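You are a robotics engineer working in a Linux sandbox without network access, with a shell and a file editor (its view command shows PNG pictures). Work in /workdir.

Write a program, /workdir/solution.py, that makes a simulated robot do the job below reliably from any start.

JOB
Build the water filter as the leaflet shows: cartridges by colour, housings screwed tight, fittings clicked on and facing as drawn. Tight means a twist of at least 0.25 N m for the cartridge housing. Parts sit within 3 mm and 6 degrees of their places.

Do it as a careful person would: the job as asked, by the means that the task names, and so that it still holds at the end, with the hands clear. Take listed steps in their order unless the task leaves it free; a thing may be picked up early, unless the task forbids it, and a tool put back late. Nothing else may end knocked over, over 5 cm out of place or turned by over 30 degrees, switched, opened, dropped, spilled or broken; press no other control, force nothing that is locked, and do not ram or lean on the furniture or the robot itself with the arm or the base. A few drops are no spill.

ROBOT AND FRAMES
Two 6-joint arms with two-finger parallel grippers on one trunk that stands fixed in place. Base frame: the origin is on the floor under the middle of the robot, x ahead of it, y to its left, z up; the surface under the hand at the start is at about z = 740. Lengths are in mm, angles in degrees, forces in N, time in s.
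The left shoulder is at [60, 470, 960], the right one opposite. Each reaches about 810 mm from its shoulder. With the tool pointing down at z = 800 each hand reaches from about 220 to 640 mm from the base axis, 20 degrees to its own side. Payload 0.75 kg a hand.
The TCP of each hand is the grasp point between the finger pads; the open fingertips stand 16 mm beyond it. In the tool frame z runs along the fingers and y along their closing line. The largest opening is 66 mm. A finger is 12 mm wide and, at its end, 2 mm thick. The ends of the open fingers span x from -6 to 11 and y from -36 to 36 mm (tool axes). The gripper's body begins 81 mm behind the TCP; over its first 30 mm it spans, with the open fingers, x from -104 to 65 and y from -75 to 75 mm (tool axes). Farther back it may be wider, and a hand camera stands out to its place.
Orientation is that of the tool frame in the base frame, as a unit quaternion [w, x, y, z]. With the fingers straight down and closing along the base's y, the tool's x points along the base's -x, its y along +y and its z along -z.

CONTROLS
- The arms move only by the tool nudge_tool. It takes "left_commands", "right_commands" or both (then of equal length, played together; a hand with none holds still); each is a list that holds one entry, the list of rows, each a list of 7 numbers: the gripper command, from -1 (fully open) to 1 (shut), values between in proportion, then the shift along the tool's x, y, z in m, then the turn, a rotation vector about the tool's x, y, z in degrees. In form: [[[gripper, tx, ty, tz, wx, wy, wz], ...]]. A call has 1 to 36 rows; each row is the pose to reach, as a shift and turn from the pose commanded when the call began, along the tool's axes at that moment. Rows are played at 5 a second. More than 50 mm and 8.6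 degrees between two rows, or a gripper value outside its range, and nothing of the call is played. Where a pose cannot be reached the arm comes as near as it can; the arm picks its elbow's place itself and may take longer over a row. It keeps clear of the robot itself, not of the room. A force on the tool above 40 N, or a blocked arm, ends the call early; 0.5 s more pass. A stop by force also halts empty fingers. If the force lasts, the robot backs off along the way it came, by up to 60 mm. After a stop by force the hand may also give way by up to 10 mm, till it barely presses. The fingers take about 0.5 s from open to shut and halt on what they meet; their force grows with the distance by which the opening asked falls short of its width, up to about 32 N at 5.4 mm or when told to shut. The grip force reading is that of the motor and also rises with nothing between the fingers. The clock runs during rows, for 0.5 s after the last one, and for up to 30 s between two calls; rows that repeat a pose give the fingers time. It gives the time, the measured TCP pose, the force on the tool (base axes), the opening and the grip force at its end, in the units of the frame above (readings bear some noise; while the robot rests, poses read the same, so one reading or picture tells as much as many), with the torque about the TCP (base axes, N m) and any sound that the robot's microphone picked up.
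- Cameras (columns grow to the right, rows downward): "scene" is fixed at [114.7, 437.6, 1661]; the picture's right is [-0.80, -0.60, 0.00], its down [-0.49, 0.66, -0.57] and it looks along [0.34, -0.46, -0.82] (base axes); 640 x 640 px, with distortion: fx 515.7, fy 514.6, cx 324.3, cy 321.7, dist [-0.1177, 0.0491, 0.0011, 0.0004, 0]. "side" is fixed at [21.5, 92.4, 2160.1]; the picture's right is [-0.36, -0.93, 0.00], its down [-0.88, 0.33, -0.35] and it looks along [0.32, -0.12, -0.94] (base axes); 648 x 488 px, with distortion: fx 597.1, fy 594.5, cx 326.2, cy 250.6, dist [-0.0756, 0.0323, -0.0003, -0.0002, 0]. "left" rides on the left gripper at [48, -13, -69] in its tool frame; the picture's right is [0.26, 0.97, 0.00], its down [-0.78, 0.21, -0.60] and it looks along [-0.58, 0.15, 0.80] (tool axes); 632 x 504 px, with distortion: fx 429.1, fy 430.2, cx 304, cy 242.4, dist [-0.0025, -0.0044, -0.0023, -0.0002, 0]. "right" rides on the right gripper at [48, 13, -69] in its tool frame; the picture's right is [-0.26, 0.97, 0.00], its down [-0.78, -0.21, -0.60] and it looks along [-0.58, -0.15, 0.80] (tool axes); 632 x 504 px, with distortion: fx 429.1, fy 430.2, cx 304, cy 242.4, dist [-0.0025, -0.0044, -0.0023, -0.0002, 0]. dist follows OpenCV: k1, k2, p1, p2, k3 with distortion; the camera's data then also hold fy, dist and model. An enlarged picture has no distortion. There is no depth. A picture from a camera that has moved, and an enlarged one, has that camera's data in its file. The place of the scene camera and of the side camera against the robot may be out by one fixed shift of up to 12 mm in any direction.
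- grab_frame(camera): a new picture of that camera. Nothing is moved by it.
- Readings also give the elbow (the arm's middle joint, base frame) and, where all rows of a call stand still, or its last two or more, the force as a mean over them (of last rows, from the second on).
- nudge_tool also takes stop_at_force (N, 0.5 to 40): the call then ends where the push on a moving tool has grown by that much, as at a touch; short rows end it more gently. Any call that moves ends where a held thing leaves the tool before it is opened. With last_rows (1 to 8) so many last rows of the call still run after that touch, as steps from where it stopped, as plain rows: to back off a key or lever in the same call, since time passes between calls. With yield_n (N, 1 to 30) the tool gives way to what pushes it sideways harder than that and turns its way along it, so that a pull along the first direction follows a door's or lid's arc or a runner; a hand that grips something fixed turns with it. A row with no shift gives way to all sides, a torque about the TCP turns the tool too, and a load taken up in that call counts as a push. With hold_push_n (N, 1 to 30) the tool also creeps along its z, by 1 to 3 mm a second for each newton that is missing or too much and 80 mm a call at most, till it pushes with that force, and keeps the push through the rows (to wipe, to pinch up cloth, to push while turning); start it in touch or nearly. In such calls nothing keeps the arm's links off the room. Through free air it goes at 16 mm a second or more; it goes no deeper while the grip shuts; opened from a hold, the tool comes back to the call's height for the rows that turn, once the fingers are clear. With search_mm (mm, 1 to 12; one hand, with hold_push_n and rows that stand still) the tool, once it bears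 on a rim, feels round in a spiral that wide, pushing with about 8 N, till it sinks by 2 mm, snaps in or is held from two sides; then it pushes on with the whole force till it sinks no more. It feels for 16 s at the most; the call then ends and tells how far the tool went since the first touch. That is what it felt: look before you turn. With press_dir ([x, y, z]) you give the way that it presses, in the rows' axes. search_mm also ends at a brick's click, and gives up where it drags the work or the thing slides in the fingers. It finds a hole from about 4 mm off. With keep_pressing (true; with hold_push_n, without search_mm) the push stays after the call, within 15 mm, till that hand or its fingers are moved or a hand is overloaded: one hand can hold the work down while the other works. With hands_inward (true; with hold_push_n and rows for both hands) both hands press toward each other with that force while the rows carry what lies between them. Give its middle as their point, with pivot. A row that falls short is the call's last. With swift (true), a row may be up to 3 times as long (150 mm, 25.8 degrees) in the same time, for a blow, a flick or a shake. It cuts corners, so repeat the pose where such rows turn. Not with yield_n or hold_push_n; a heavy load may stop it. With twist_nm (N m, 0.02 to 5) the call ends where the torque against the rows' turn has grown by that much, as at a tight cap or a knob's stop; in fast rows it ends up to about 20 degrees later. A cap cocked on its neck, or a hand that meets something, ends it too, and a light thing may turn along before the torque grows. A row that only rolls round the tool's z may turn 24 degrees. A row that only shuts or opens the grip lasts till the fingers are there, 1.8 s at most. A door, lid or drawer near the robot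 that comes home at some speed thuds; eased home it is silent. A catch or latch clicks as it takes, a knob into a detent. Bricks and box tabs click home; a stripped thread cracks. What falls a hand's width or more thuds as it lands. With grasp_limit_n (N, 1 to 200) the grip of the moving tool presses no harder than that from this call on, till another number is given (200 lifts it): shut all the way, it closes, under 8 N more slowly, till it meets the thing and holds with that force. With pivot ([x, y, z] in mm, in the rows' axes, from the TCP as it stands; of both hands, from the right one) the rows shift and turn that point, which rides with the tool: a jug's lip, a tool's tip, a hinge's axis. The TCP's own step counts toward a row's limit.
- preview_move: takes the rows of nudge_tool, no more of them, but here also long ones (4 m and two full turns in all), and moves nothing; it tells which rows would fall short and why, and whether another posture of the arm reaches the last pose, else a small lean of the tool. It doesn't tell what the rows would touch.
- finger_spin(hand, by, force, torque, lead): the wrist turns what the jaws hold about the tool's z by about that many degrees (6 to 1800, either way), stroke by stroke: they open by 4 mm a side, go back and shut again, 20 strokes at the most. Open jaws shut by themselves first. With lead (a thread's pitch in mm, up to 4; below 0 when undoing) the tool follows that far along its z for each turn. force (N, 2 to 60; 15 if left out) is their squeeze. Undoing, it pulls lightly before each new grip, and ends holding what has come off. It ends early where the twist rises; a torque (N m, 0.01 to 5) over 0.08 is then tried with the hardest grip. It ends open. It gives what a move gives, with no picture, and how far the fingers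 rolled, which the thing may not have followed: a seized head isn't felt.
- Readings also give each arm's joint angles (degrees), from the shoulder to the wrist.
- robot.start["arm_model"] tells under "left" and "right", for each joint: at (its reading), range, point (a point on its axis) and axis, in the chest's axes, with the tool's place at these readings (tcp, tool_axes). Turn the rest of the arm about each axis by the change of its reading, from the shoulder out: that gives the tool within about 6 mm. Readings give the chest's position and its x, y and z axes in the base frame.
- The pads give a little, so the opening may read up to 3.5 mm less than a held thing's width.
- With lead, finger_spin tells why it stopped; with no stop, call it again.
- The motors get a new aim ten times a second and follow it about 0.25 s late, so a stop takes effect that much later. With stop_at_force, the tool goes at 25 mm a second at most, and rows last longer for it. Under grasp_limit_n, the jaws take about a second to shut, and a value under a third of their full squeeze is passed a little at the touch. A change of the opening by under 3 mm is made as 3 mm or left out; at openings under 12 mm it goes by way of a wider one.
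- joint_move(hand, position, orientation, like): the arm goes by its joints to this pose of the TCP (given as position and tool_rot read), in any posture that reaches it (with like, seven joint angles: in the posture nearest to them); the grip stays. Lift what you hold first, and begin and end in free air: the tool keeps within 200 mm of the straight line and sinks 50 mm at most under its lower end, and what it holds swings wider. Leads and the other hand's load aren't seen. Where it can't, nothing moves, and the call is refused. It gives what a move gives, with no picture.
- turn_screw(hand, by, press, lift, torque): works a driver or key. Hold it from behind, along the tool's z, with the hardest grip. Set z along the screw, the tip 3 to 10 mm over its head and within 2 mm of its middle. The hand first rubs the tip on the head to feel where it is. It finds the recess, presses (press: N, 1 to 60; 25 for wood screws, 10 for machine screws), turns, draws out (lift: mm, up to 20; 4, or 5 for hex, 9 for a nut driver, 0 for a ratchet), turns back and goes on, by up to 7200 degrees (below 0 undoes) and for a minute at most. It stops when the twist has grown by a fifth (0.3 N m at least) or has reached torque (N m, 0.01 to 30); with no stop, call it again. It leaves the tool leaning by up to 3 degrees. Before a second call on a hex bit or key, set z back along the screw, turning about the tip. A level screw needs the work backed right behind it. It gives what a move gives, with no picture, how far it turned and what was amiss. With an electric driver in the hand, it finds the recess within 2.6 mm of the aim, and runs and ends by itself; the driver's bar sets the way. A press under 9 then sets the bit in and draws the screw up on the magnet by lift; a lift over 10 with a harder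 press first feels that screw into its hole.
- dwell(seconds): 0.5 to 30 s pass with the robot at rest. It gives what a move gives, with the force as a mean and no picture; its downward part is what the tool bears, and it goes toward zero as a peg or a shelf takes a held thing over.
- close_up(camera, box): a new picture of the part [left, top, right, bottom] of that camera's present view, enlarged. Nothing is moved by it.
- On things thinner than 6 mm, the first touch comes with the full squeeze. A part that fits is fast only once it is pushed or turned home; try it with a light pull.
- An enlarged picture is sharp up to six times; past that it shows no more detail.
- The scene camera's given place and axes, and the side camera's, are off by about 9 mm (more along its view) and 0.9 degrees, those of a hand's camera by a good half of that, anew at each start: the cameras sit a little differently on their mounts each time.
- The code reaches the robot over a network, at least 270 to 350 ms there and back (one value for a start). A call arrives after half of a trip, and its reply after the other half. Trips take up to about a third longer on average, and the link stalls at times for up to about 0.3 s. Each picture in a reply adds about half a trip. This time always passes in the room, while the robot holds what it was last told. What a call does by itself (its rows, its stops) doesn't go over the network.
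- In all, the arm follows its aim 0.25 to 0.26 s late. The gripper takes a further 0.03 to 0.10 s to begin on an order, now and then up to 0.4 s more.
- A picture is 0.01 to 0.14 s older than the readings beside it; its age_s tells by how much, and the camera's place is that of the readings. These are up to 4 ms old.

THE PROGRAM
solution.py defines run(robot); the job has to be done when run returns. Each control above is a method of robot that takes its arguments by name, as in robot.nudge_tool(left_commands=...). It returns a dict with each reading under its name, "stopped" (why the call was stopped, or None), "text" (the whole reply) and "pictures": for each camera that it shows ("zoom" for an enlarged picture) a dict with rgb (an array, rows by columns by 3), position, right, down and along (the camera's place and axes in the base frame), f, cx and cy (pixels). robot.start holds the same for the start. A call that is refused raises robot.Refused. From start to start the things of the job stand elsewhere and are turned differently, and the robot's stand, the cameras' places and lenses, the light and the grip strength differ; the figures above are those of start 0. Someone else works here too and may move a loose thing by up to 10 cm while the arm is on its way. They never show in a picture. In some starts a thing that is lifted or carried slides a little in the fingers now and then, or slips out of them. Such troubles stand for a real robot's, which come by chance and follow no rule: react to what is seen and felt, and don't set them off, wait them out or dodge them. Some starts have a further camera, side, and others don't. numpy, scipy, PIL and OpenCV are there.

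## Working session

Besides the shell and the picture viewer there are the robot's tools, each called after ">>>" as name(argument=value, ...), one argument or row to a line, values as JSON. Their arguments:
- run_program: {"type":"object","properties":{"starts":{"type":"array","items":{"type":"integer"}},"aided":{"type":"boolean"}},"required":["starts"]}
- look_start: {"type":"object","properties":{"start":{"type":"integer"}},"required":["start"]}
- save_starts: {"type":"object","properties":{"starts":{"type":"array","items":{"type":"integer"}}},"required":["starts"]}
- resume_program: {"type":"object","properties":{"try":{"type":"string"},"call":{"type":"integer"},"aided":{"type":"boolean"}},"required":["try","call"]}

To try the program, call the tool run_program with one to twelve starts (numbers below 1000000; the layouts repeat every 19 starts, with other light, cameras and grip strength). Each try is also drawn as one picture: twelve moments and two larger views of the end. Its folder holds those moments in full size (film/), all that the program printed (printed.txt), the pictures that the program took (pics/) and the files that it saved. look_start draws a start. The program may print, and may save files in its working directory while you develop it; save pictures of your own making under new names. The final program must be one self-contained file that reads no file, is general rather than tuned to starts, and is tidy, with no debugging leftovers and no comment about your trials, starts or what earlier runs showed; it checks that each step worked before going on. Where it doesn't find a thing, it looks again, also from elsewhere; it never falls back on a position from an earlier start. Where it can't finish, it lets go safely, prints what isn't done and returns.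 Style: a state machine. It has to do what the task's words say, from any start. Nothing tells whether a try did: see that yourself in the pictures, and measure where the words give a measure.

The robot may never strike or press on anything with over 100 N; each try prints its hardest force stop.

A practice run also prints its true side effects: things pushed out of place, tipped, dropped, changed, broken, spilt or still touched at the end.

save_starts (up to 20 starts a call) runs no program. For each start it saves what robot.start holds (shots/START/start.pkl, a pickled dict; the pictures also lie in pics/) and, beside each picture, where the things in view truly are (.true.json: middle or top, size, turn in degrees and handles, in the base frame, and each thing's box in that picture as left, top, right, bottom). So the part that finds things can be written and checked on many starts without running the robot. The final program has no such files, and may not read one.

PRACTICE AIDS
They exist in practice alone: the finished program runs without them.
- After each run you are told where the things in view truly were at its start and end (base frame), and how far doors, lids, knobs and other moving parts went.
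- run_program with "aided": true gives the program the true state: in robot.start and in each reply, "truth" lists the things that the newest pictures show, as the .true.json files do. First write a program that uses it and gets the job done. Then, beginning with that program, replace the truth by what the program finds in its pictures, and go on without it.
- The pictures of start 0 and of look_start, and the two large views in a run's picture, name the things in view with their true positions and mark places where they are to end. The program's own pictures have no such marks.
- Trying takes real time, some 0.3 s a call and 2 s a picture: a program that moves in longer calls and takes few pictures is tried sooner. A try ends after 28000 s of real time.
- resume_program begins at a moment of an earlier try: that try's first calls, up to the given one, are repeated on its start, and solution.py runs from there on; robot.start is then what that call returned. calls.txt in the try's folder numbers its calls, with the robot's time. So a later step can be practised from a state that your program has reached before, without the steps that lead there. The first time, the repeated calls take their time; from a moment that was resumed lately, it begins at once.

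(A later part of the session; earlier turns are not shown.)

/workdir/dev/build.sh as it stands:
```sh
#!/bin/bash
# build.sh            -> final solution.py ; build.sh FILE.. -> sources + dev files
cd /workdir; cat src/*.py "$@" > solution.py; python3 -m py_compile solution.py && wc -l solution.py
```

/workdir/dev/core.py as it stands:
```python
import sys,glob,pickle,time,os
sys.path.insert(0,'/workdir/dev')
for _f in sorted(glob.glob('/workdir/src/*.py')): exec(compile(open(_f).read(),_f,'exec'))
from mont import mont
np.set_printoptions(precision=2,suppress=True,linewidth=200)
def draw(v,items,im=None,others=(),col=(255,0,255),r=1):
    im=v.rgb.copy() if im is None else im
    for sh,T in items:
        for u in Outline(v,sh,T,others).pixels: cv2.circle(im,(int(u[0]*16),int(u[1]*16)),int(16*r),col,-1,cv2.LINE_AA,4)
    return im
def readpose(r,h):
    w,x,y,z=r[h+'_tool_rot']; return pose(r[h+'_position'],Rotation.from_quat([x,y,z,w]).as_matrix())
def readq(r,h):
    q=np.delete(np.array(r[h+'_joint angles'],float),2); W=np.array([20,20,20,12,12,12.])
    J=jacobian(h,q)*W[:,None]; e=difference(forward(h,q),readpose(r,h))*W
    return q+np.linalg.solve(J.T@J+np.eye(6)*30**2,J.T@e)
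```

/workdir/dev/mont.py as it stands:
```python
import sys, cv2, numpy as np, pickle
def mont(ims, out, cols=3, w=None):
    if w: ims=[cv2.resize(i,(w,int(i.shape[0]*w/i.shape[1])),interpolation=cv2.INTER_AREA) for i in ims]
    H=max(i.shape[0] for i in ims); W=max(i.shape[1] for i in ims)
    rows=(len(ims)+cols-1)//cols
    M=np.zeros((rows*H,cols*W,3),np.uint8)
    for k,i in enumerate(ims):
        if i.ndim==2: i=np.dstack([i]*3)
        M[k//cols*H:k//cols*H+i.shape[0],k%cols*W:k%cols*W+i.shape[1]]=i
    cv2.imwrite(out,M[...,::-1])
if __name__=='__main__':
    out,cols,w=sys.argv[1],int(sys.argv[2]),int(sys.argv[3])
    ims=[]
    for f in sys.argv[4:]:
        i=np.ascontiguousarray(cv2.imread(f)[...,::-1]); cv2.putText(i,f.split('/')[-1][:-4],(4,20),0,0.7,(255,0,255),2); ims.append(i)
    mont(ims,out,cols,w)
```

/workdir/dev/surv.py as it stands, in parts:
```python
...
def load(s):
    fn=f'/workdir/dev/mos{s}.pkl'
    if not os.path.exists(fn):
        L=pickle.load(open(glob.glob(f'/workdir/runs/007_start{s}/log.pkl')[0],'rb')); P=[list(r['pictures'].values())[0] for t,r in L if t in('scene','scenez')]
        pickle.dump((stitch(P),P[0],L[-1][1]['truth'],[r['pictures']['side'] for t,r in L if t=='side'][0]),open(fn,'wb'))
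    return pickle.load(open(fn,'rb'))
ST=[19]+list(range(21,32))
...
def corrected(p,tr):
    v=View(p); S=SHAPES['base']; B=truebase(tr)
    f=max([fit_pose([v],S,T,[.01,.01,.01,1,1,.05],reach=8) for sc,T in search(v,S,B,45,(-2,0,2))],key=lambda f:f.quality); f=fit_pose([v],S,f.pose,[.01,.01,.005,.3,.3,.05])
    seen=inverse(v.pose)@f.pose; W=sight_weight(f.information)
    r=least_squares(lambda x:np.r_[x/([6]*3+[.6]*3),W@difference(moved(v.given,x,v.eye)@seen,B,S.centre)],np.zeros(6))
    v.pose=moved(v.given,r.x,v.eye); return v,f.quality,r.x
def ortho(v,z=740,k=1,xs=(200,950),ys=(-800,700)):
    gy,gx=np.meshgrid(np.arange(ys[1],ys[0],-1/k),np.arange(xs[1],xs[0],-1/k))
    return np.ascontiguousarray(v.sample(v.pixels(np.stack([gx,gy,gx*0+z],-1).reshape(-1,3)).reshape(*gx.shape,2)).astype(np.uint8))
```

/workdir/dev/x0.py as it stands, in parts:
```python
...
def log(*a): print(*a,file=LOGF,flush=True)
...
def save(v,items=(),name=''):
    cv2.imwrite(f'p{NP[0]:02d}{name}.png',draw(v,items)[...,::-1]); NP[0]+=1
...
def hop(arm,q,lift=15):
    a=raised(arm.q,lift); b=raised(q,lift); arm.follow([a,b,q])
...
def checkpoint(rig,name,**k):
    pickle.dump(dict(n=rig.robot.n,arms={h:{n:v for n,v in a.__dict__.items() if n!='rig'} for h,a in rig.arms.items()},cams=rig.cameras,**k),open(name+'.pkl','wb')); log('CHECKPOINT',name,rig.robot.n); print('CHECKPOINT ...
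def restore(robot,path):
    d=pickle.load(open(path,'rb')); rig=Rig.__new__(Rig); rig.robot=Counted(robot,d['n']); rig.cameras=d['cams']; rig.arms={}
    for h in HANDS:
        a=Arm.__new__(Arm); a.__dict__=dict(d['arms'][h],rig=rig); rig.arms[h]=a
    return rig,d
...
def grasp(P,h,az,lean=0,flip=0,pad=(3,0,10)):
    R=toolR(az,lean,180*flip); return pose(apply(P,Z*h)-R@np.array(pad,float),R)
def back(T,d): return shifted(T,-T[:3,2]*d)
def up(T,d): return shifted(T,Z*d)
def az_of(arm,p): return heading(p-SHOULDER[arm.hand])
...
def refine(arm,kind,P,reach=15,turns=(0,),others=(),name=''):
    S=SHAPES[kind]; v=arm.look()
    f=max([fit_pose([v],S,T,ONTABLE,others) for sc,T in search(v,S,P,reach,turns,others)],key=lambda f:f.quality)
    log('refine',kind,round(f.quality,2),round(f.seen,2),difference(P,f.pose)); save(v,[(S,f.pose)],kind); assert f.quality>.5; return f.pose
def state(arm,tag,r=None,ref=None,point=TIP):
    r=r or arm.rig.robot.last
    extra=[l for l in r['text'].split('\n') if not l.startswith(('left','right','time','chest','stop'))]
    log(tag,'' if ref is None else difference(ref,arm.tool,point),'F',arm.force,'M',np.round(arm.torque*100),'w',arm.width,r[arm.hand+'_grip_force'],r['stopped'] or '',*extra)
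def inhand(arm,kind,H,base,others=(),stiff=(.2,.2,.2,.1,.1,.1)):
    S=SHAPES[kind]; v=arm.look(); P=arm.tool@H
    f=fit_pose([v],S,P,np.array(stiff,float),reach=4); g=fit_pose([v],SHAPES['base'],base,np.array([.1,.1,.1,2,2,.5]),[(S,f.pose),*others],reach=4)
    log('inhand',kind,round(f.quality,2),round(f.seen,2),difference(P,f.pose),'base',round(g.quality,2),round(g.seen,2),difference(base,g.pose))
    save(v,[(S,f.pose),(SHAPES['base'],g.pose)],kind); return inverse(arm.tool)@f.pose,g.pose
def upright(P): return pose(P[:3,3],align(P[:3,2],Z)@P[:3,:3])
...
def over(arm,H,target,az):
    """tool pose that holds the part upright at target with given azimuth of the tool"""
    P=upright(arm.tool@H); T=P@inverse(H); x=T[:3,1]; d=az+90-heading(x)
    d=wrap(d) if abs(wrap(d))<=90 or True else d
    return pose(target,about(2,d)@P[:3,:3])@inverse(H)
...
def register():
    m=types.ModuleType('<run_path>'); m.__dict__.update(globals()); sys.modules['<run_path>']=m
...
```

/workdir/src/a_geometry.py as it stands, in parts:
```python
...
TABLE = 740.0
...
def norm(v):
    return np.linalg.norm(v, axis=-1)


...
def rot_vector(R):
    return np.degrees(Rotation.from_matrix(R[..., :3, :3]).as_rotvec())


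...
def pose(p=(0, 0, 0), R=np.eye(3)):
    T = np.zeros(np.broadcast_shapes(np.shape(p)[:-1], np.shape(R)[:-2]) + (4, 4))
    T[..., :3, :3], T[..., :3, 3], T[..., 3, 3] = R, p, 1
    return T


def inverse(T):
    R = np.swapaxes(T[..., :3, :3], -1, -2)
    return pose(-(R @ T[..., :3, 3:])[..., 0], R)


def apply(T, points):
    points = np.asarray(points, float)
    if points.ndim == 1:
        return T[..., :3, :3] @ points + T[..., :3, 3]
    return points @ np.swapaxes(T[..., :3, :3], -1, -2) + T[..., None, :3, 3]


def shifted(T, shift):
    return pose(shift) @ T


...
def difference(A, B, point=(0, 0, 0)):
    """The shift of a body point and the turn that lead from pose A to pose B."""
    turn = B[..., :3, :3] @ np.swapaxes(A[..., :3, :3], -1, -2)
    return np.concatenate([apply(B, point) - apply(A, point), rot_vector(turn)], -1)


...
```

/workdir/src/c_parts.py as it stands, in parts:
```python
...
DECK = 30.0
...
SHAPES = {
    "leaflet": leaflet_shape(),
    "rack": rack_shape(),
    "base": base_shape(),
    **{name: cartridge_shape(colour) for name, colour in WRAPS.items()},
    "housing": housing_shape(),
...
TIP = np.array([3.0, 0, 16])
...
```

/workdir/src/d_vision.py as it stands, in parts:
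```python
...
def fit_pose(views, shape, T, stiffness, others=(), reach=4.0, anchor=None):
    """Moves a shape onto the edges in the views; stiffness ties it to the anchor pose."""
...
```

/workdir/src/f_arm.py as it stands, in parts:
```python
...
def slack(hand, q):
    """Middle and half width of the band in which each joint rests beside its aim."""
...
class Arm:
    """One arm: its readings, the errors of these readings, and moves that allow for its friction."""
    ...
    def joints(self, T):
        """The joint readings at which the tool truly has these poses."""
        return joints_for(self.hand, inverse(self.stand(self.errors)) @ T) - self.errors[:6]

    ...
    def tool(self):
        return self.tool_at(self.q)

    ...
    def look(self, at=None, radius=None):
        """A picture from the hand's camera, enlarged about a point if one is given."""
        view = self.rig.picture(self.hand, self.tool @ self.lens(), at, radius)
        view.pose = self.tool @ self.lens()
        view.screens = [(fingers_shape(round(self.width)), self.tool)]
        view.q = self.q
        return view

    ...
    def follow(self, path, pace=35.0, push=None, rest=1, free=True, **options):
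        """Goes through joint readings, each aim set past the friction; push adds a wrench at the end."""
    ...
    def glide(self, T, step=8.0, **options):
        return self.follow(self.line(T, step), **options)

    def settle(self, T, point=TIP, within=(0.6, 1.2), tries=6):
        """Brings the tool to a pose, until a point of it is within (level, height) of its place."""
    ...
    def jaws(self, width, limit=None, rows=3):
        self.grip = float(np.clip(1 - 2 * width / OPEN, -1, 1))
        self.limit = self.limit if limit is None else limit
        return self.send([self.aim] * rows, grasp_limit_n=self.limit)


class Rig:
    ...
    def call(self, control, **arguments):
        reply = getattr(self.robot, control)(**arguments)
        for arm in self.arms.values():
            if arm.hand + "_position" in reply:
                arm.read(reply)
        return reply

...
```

View /workdir/v/a.png

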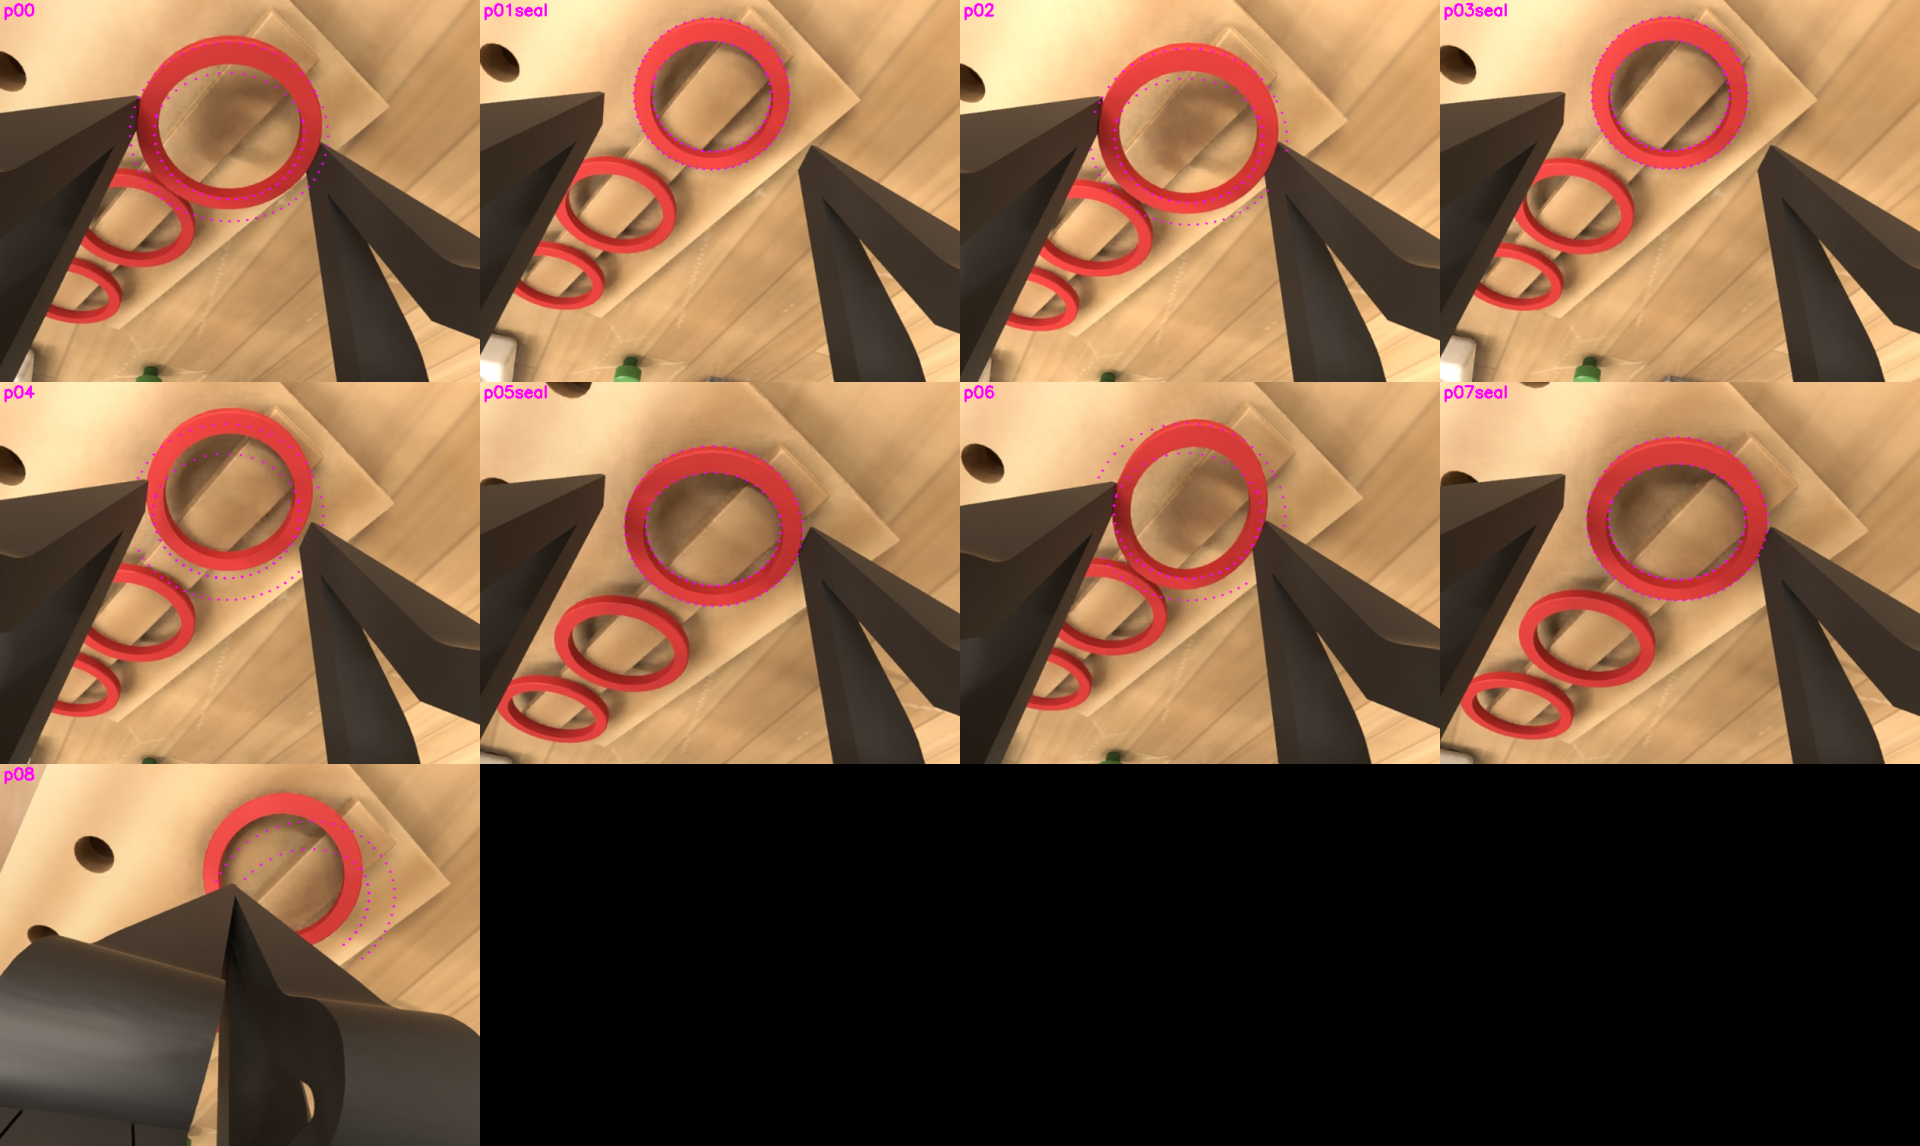

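```bash
cd /workdir && cat > dev/x1.py <<'EOF'
def held(arm,H,tag):
    S=SHAPES['seal']; v=arm.look(); P=arm.tool@H
    f=max([fit_pose([v],S,shifted(P,-Z*z),np.ones(6)*.01,reach=4) for z in (0,3,6,12,20)],key=lambda f:f.quality)
    log(tag,'q',round(f.quality,2),difference(P,f.pose),'w',arm.width); save(v,[(S,f.pose)]); return inverse(arm.tool)@f.pose
def run(robot):
    register(); rig,d=restore(robot,'/workdir/runs/018_start1/over.pkl'); base=d['base']; P=d['P']; arm=rig.arms['left']; S=SHAPES['seal']
    az=-13-90; lean=0
    G=grasp(P,2.3,az,lean,0,(3,0,9)); arm.jaws(63); arm.glide(back(G,25)); arm.settle(G); arm.jaws(53,200,4); state(arm,f'closed',ref=G); H=inverse(arm.tool)@P
    held(arm,H,'closed'); arm.glide(up(G,20)); held(arm,H,'up'); rig.call('dwell',seconds=8); held(arm,H,'later')
    arm.glide(up(G,100)); arm.glide(up(G,20)); held(arm,H,'shaken')
    arm.settle(up(G,2)); arm.jaws(63); arm.glide(back(G,30)); P=refine(arm,'seal',P)
    G=grasp(P,2.3,az,0,0,(3,0,9.5))
    G=shifted(G,G[:3,1]*-24.8*np.sign(G[0,1])); arm.jaws(14); arm.glide(up(G,25)); arm.settle(G); held(arm,inverse(arm.tool)@P,'before'); arm.jaws(0,10,6); state(arm,'wall',ref=G); H=inverse(arm.tool)@P
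    held(arm,H,'closed'); arm.glide(up(G,20)); state(arm,'up',ref=G); H=held(arm,H,'up'); rig.call('dwell',seconds=8); H=held(arm,H,'later')
    checkpoint(rig,'wall',base=base,H=H)
EOF
dev/build.sh dev/x0.py dev/x1.py
```

```text
1012 solution.py
```

>>> resume_program(
  try="018_start1",
  call=38,
)

```text
start 1: the program ran to its end; ended at 195 s after 41 calls; force stops 0; side effects: wf seal0 is still touched; picture: runs/020_start1/film.png
truly, at the start (base frame, mm): water filter base middle [475.0, -112.0, 770.0], turned -86.0 degrees; housing seal middle [562.0, 333.0, 766.0], turned -103.0 degrees; sediment cartridge middle [334.0, 100.0, 782.0], turned 41.0 degrees; cartridge plug middle [616.0, 71.0, 750.0], turned 173.0 degrees; housing seal middle [547.0, 267.0, 766.0], turned -103.0 degrees; carbon cartridge middle [278.0, 32.0, 782.0], turned -9.0 degrees; cartridge plug middle [395.0, 271.0, 750.0], turned 67.0 degrees; housing seal middle [531.0, 201.0, 766.0], turned -103.0 degrees; resin cartridge middle [367.0, 174.0, 782.0], turned -112.0 degrees; cartridge plug middle [351.0, -23.0, 750.0], turned -143.0 degrees; inlet strainer middle [307.0, 203.0, 751.0], turned -156.0 degrees; chrome collar middle [320.0, -436.0, 744.0], turned 66.0 degrees; chrome collar middle [290.0, -268.0, 744.0], turned -60.0 degrees; cartridge housing middle [603.0, -371.0, 768.0], turned -92.0 degrees; cartridge housing middle [655.0, -497.0, 768.0], turned -160.0 degrees; cartridge housing middle [502.0, -347.0, 796.0], turned -96.0 degrees
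truly, at the end (base frame, mm): water filter base middle [475.0, -112.0, 770.0], turned -86.0 degrees; housing seal middle [559.0, 335.0, 789.0], turned -102.0 degrees; sediment cartridge middle [334.0, 100.0, 782.0], turned 41.0 degrees; cartridge plug middle [616.0, 71.0, 750.0], turned 173.0 degrees; housing seal middle [547.0, 267.0, 766.0], turned -103.0 degrees; carbon cartridge middle [278.0, 32.0, 782.0], turned -9.0 degrees; cartridge plug middle [395.0, 271.0, 750.0], turned 67.0 degrees; housing seal middle [531.0, 201.0, 766.0], turned -103.0 degrees; resin cartridge middle [367.0, 174.0, 782.0], turned -112.0 degrees; cartridge plug middle [351.0, -23.0, 750.0], turned -143.0 degrees; inlet strainer middle [307.0, 203.0, 751.0], turned -156.0 degrees; chrome collar middle [320.0, -436.0, 744.0], turned 66.0 degrees; chrome collar middle [290.0, -268.0, 744.0], turned -60.0 degrees; cartridge housing middle [603.0, -371.0, 768.0], turned -92.0 degrees; cartridge housing middle [655.0, -497.0, 768.0], turned -160.0 degrees; cartridge housing middle [502.0, -347.0, 796.0], turned -96.0 degrees
CHECKPOINT wall 79
```

```bash
cd /workdir && d=$(ls -d runs/*|tail -1); cat $d/log.txt; python3 dev/mont.py v/a.png 4 480 $d/p*.png
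```

```text
closed [ 1.4 -1.9  2.1 -0.2 -0.4 -0. ] F [ 9.  -2.7 -2.4] M [ 8. 14. -1.] w 53.1 0.6 
closed q 0.91 [ 2.1 -2.  -4.  -3.2  2.6  0. ] w 53.1
up q 0.99 [  1.6  -0.5 -19.1  -0.3   0.7   0. ] w 53.0
later q 0.98 [ -0.7   0.  -22.5   0.5   0.7   0. ] w 53.0
shaken q 0.99 [ -0.5  -1.4 -19.7   0.4  -0.    0. ] w 53.0
refine seal 1.0 1.0 [-4.1  1.  -0.3  0.   0.  -0.1]
before q 1.0 [-1.6  0.1  0.   0.6  0.2 -0. ] w 14.4
wall [ 1.5  1.2  1.7  0.  -0.4  0.1] F [ 7.4 -1.7  0.3] M [-4. -3.  0.] w 6.1 10.4 
closed q 1.0 [ 1.4  1.7  1.1 -0.1 -2.3 -0. ] w 6.1
up [-1.1  0.9 19.2  0.1  0.3  0.2] F [-1.1 -0.1 -3.9] M [ -7. -14.   0.] w 6.1 10.2 
up q 1.0 [ 1.4  1.7  0.9 -0.3 -2.5 -0. ] w 6.1
later q 1.0 [-0.  -0.  -0.1 -0.   0.2  0. ] w 6.1
CHECKPOINT wall 79
```

View /workdir/v/a.png

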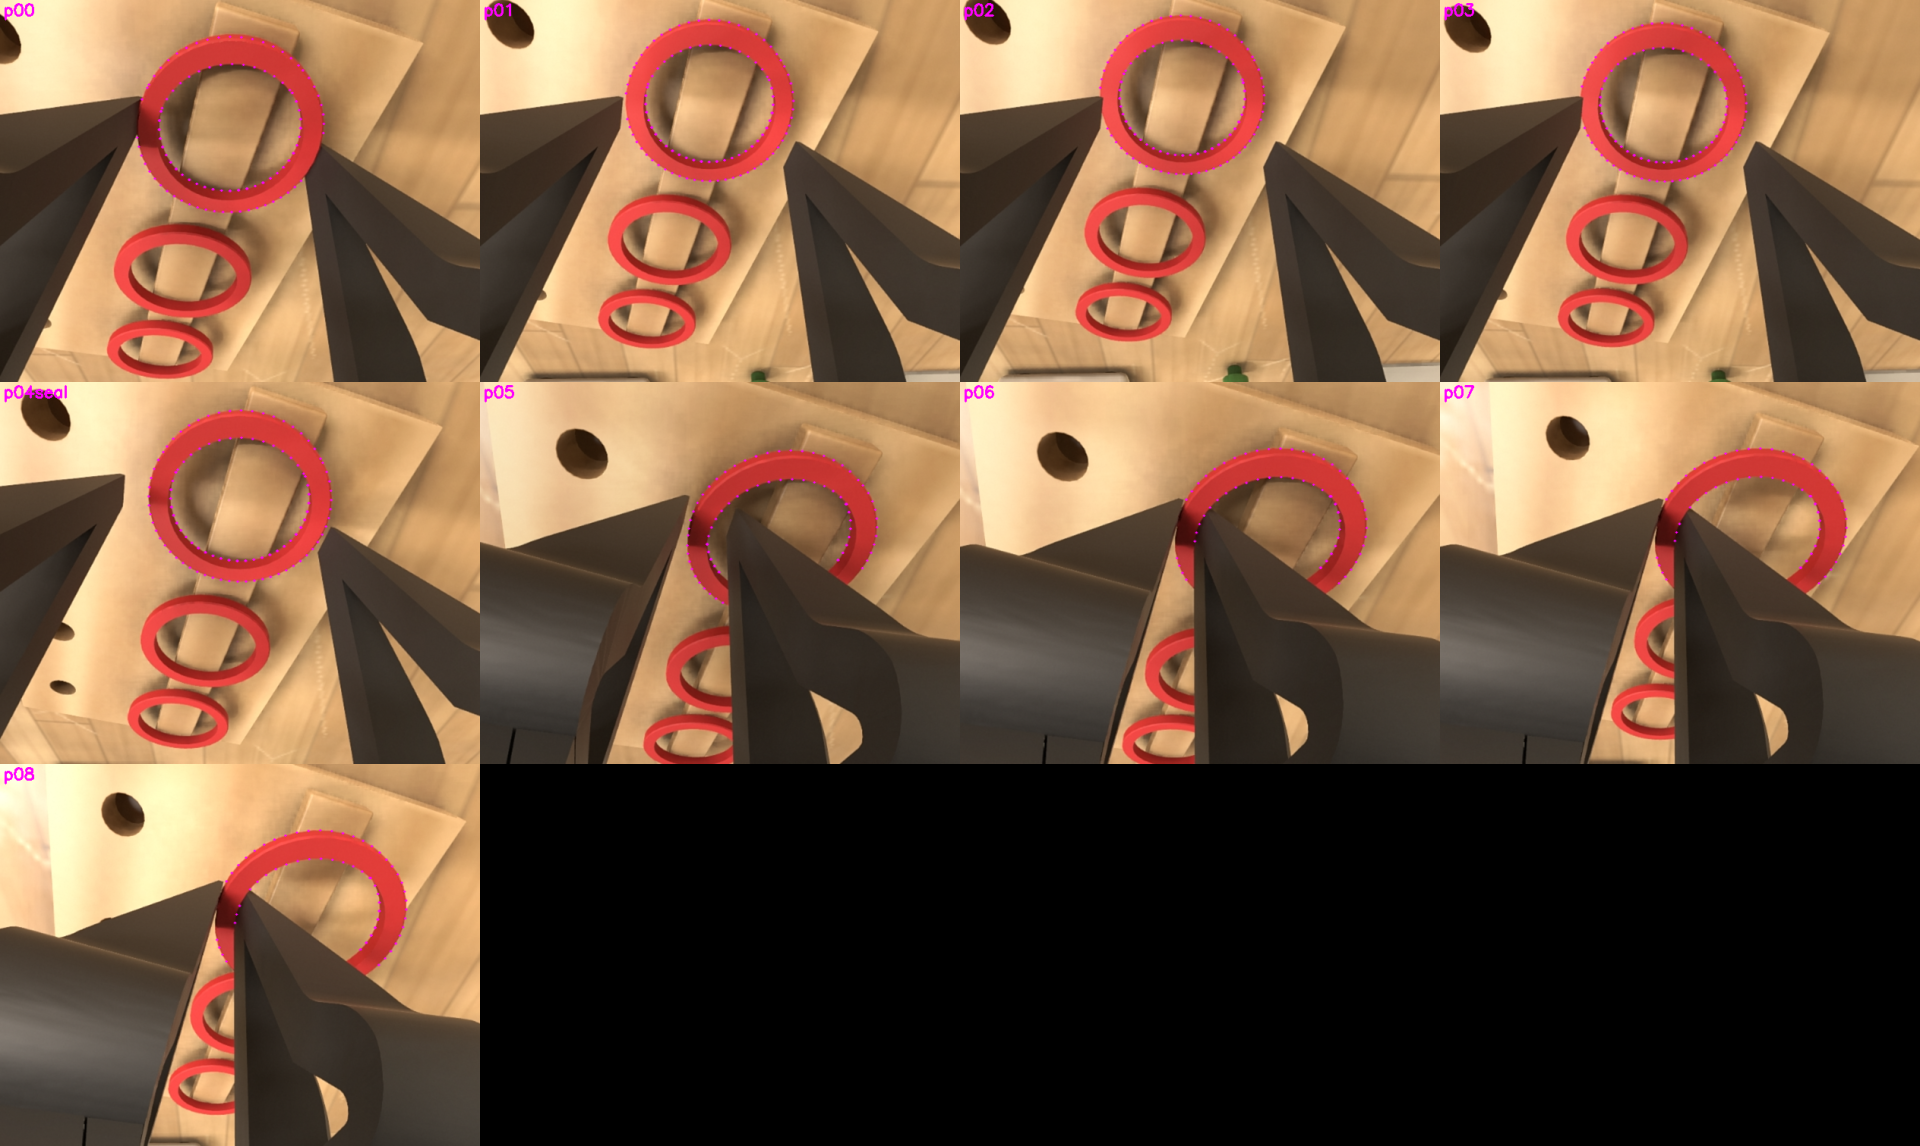

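```bash
cd /workdir
cat >> dev/x0.py <<'EOF'
def held(arm,H,tag,kind='seal'):
    S=SHAPES[kind]; v=arm.look(); P=arm.tool@H
    f=max([fit_pose([v],S,shifted(P,-Z*z),np.ones(6)*.01,reach=4) for z in (0,3,6,12,20)],key=lambda f:f.quality)
    log(tag,'q',round(f.quality,2),difference(P,f.pose),'w',arm.width); save(v,[(S,f.pose)]); return inverse(arm.tool)@f.pose
_settle=Arm.settle
def settle(self,T,point=TIP,within=(.6,1.2),tries=6):
    for k in range(tries):
        miss=difference(self.tool,T,point)
        if k: log('   settle',miss,'q',self.q,'aim-q',np.round(100*(self.aim-self.q+slack(self.hand,self.q)[0])/slack(self.hand,self.q)[1]))
        if norm(miss[:2])<within[0] and abs(miss[2])<within[1] and norm(miss[3:])<.8: return True
        self.glide(T)
    log('   settle END',difference(self.tool,T,point))
Arm.settle=settle
EOF
cat > dev/x1.py <<'EOF'
def run(robot):
    register(); rig,d=restore(robot,'/workdir/runs/020_start1/wall.pkl'); base=d['base']; H=d['H']; arm=rig.arms['left']; S=SHAPES['seal']
    T=over(arm,H,np.array([400,400,TABLE+5]),-12); hop(arm,arm.joints(up(T,30)),10); arm.settle(T); state(arm,'put',ref=T); arm.jaws(14); P=shifted(upright(arm.tool@H),[0,0,-5]); arm.glide(back(arm.tool,30))
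    for lean in (0,30):
        P=refine(arm,'seal',P); log('z',P[2,3])
        G=grasp(P,0,-12,lean,0,(3 if lean==0 else -1,0,16.3)); G=shifted(G,G[:3,1]*-24.8); arm.glide(up(G,25)); arm.settle(up(G,3)); 
        arm.follow([arm.joints(G)],push=np.array([0,0,-3,0,0,0.])); state(arm,'touch',ref=G)
        arm.jaws(0,10,6); state(arm,'wall',ref=G); H=inverse(arm.tool)@P
        arm.glide(up(G,20)); state(arm,'up',ref=G); H=held(arm,H,'up'); log('H',H[:3,3],rot_vector(H[:3,:3]))
        if lean==0:
            T=over(arm,H,P[:3,3]+Z*2,-12); arm.settle(T); arm.jaws(14); arm.glide(back(arm.tool,30))
    seat=apply(base,[-84,0,DECK]); az=az_of(arm,seat)
    hop(arm,arm.joints(over(arm,H,seat+Z*45,az)),12); H,b=inhand(arm,'seal',H,base)
    T=over(arm,H,apply(b,[-84,0,DECK+14.6]),az); arm.settle(up(T,6),H[:3,3]); H,b=inhand(arm,'seal',H,b)
    T=over(arm,H,apply(b,[-84,0,DECK+14.6]),az); arm.settle(up(T,1.5),H[:3,3],(.5,1)); state(arm,'hover',ref=T,point=H[:3,3]); inhand(arm,'seal',H,b)
    arm.jaws(14); state(arm,'open',ref=T,point=H[:3,3]); arm.glide(up(arm.tool,25)); arm.jaws(66); held(arm,inverse(arm.tool)@b@pose([-84,0,DECK]),'placed')
    checkpoint(rig,'sealed',base=b)
EOF
dev/build.sh dev/x0.py dev/x1.py
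```

```text
1027 solution.py
```

>>> resume_program(
  try="020_start1",
  call=79,
)

```text
start 1: the program ran to its end; ended at 270 s after 43 calls; force stops 1, the hardest at 40 N; side effects: none; picture: runs/021_start1/film.png
truly, at the start (base frame, mm): water filter base middle [475.0, -112.0, 770.0], turned -86.0 degrees; housing seal middle [562.0, 333.0, 766.0], turned -103.0 degrees; sediment cartridge middle [334.0, 100.0, 782.0], turned 41.0 degrees; cartridge plug middle [616.0, 71.0, 750.0], turned 173.0 degrees; housing seal middle [547.0, 267.0, 766.0], turned -103.0 degrees; carbon cartridge middle [278.0, 32.0, 782.0], turned -9.0 degrees; cartridge plug middle [395.0, 271.0, 750.0], turned 67.0 degrees; housing seal middle [531.0, 201.0, 766.0], turned -103.0 degrees; resin cartridge middle [367.0, 174.0, 782.0], turned -112.0 degrees; cartridge plug middle [351.0, -23.0, 750.0], turned -143.0 degrees; inlet strainer middle [307.0, 203.0, 751.0], turned -156.0 degrees; chrome collar middle [320.0, -436.0, 744.0], turned 66.0 degrees; chrome collar middle [290.0, -268.0, 744.0], turned -60.0 degrees; cartridge housing middle [603.0, -371.0, 768.0], turned -92.0 degrees; cartridge housing middle [655.0, -497.0, 768.0], turned -160.0 degrees; cartridge housing middle [502.0, -347.0, 796.0], turned -96.0 degrees
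truly, at the end (base frame, mm): water filter base middle [475.0, -112.0, 770.0], turned -86.0 degrees; housing seal middle [468.0, -25.0, 783.0], turned -30.0 degrees; sediment cartridge middle [334.0, 100.0, 782.0], turned 41.0 degrees; cartridge plug middle [616.0, 71.0, 750.0], turned 173.0 degrees; housing seal middle [547.0, 267.0, 766.0], turned -103.0 degrees; carbon cartridge middle [278.0, 32.0, 782.0], turned -9.0 degrees; cartridge plug middle [395.0, 271.0, 750.0], turned 67.0 degrees; housing seal middle [531.0, 201.0, 766.0], turned -103.0 degrees; resin cartridge middle [367.0, 174.0, 782.0], turned -112.0 degrees; cartridge plug middle [351.0, -23.0, 750.0], turned -143.0 degrees; inlet strainer middle [307.0, 203.0, 751.0], turned -156.0 degrees; chrome collar middle [320.0, -436.0, 744.0], turned 66.0 degrees; chrome collar middle [290.0, -268.0, 744.0], turned -60.0 degrees; cartridge housing middle [603.0, -371.0, 768.0], turned -92.0 degrees; cartridge housing middle [655.0, -497.0, 768.0], turned -160.0 degrees; cartridge housing middle [502.0, -347.0, 796.0], turned -96.0 degrees
CHECKPOINT sealed 122
```

```bash
cd /workdir && d=$(ls -d runs/*|tail -1); cat $d/log.txt; python3 dev/mont.py v/a.png 4 480 $d/p*.png
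```

```text
   settle [-1.1 -1.  -2.   0.   0.1 -0.1] q [ 13.   24.1 121.3   4.9  35.7   2.1] aim-q [  22.  113.  112.  126. -148. -104.]
   settle [-0.6 -0.6 -0.9  0.1  0.2 -0.2] q [ 13.1  24.2 121.5   5.   35.4   2.1] aim-q [ 131.  109.   92.   91.  -89. -103.]
   settle [ 0.1  0.3 -0.2  0.1  0.   0.1] q [ 13.2  24.4 121.5   5.2  35.4   1.8] aim-q [ 107.  103. -108. -116.  112.  167.]
put [-0.1 -0.3  0.2 -0.1 -0.  -0.1] F [-3.4  1.1  1.6] M [  3. -12.  -2.] w 6.1 10.7 
refine seal 0.98 0.72 [-0.2 -0.1  0.2 -0.   0.  -0. ]
z 740.3657606939114
   settle [-0.4 -0.3  0.2 -0.2  0.1  0.1] q [ 14.5  24.4 121.3   1.5  35.8   6.1] aim-q [ 91.  97. -80.  24. -96.  14.]
touch [-1.  -0.3 -0.8  0.2  0.2  0. ] F [ 0.9 -0.4  2.8] M [ 4. 16.  3.] w 14.1 0.0 
wall [-1.3 -0.4 -1.3  0.2  0.3  0. ] F [0.8 0.  1.4] M [ 7. 18. -6.] w 5.9 10.3 
up [-1.   0.7 16.9  0.1  0.3  0.3] F [-0.2  0.9 -3.8] M [ -9. -14.   3.] w 5.9 10.2 
up q 1.0 [-1.5 -0.5  0.5  0.8 -0.  -0. ] w 5.9
H [ 3.1 24.7 14.5] [140.1 111.9  -0.4]
   settle [-0.3  0.8 -1.3 -0.2  0.1  0.1] q [ 14.2  24.6 121.1   2.7  36.    4.9] aim-q [-157.  109.  -90.  240. -139. -324.]
   settle [-0.8 -0.  -1.  -0.   0.1  0.2] q [ 14.   24.7 121.1   2.9  35.8   4.4] aim-q [-103.  106.  111.  157. -116.  -82.]
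   settle [-0.  -0.3  0.3 -0.1 -0.1 -0. ] q [ 14.   24.9 121.1   2.9  35.8   4.6] aim-q [ -98.   96.  111.  162. -116. -168.]
refine seal 0.98 0.73 [-0.1  0.1 -0.1 -0.   0.  -0. ]
z 740.2176905071827
   settle [ 1.8 -0.5 -0.7 -0.5 -0.3 -0.1] q [  16.4   19.5  145.4 -166.3   15.6  175.5] aim-q [ -183.   122.    52. -1083.   196.  1215.]
   settle [ 1.2 -0.4 -0.7 -0.5 -0.1 -0.1] q [  16.4   19.6  145.4 -166.    15.9  175.2] aim-q [ -201.   117.  -119. -1201.   145.  1362.]
   settle [ 1.  -0.4 -0.6 -0.5 -0.  -0.2] q [  16.5   19.6  145.3 -165.7   15.9  175.1] aim-q [ -210.   114.  -114. -1327.   138.  1409.]
   settle [ 0.9 -0.3 -0.5 -0.5 -0.1 -0.2] q [  16.5   19.6  145.3 -165.7   15.9  175.1] aim-q [ -211.   112.  -109. -1322.   143.  1415.]
   settle [ 0.8 -0.3 -0.4 -0.5 -0.1 -0.2] q [  16.5   19.7  145.3 -165.6   15.9  175. ] aim-q [ -214.   111.  -105. -1362.   143.  1466.]
   settle END [ 0.8 -0.3 -0.4 -0.6 -0.1 -0.1]
touch [-1.   0.5  3.5  0.5  0.3  0.3] F [-5.2  2.   9.8] M [-7.  2. -4.] w 13.6 0.1 stopped in row 6 (left hand): the force on the tool passed its limit at 40 N (the readings are from after the stop); the commanded pose is now the measured one
wall [ 0.1  0.8  4.3  0.5 -0.1  0.6] F [0.3 0.5 2.5] M [ 3. 21. -5.] w 5.6 10.9 
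up [-0.1  0.  17.4  0.2  0.  -0.1] F [ 4.5 -1.6 -5.6] M [  5. -18.   1.] w 5.6 10.9 
up q 0.51 [-3.8  0.6 -3.7 -4.4  4.8 -0. ] w 5.6
H [ 6.1 23.7 21.7] [-119.1  -93.5   30.9]
inhand seal 0.44 0.56 [ 0.9 -0.7 -0.5 -1.2 -0.5  0. ] base 0.92 0.31 [ 0.   0.1 -0.7 -0.   0.1  0. ]
   settle [ 0.4 -1.1  0.5 -0.2  0.1  0.1] q [ 54.3  48.5  68.5 -13.1  33.2  15.6] aim-q [  45.  103. -143.  -15.  -86.   73.]
   settle [-0.2 -0.3  0.2 -0.1  0.1 -0. ] q [ 54.3  48.6  68.1 -13.1  33.3  15.7] aim-q [  38.   99.  -95.  189.   87. -179.]
inhand seal 0.48 0.59 [-0.5  0.8  0.3  1.2  0.6 -0. ] base 0.91 0.22 [-0.   0.6  0.   0.1  0.   0. ]
   settle [ 0.6  0.9 -3.6  0.3  0.  -0. ] q [ 54.2  48.1  69.9 -13.4  30.4  16.4] aim-q [-115.  -88.   80. -168.  -98.  111.]
   settle [ 1.1  0.4  2.3  0.  -0.2  0. ] q [ 54.2  48.7  69.8 -13.3  30.3  16.3] aim-q [-111.   95. -105. -211.  -25.  155.]
   settle [-0.1  0.1  0.5 -0.2 -0.1  0. ] q [ 54.2  48.7  69.5 -13.5  30.8  16.3] aim-q [-104. -105.   -2. -124.   40.  159.]
hover [ 0.1 -0.1  1.   0.2  0.1 -0. ] F [ 0.3 -0.7 -4.1] M [-9. -8. -4.] w 5.6 10.7 
inhand seal 0.45 0.59 [-1.   0.5  0.2  1.2  1.3 -0. ] base 0.9 0.22 [-0.4 -0.1 -0.5  0.1  0.2  0.1]
open [ 0.6 -0.6  3.1 -0.  -0.  -0. ] F [ 3.  -4.5 -4.1] M [14.  7.  4.] w 13.6 0.1 
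placed q 0.32 [-4.7  0.4  6.1 -0.1 -2.   0. ] w 65.8
CHECKPOINT sealed 122
```

View /workdir/v/a.png

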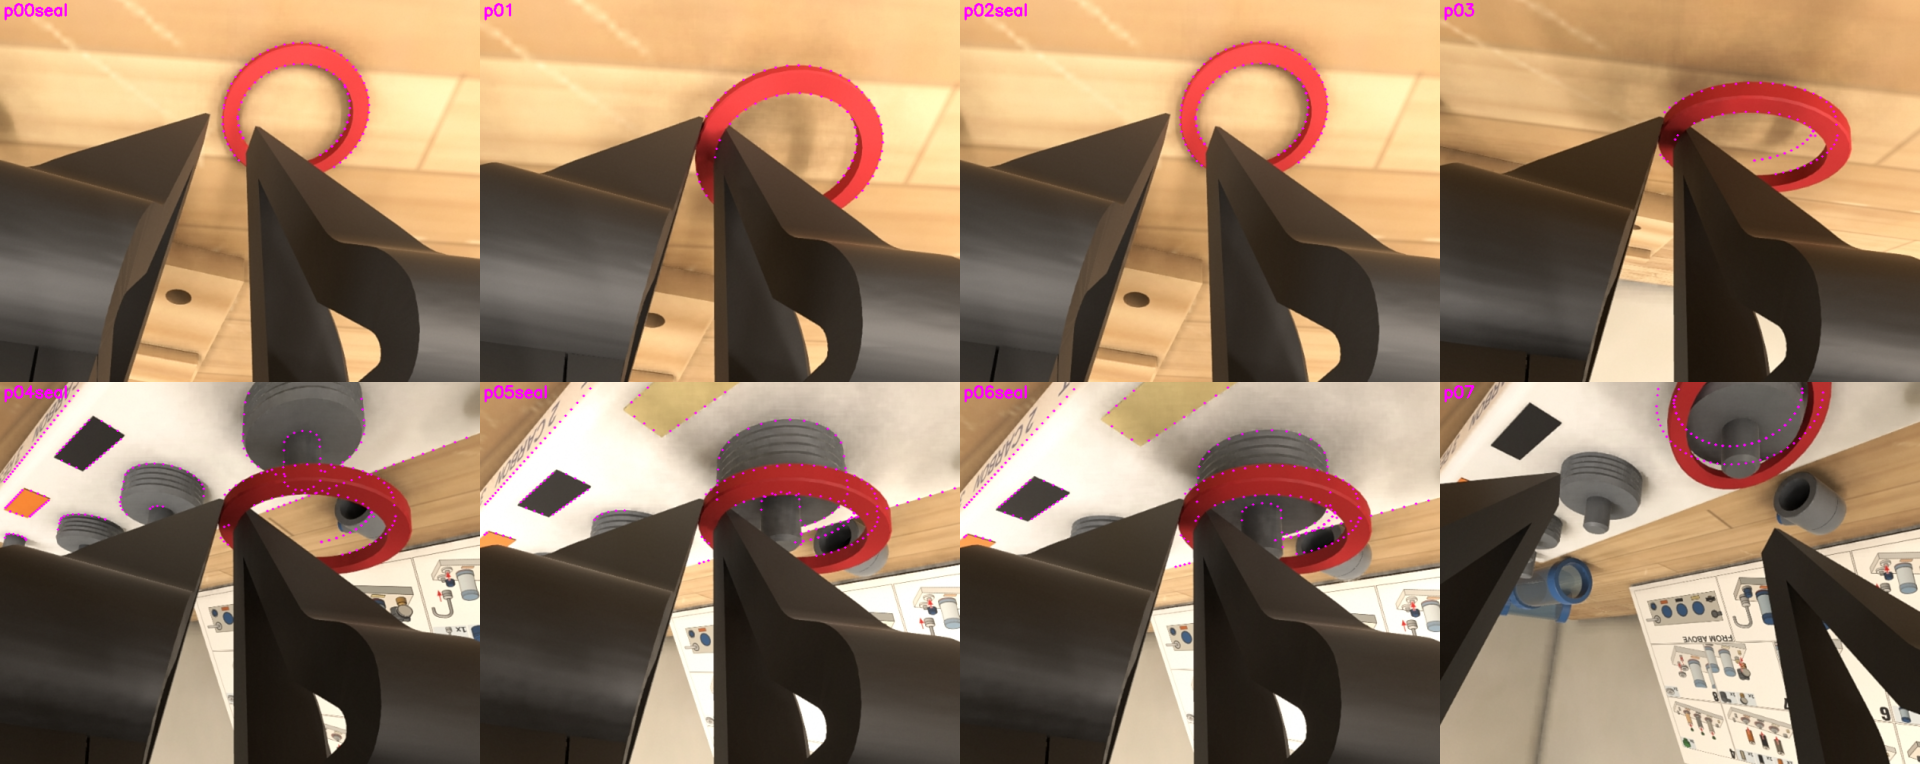

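```bash
cd /workdir
cat > dev/t.py <<'EOF'
from surv import *
ims=[]
for s in ST:
    m,full,tr,side=load(s); v,q,x=corrected(m,tr); im=ortho(v,k=.42); cv2.putText(im,str(s),(5,20),0,.7,(255,0,255),2); ims.append(im)
cv2.imwrite('/workdir/v/a.png',np.vstack([np.hstack(ims[i:i+3]) for i in range(0,12,3)])[...,::-1])
EOF
cd dev && python3 t.py
```

```text
(no output)
```

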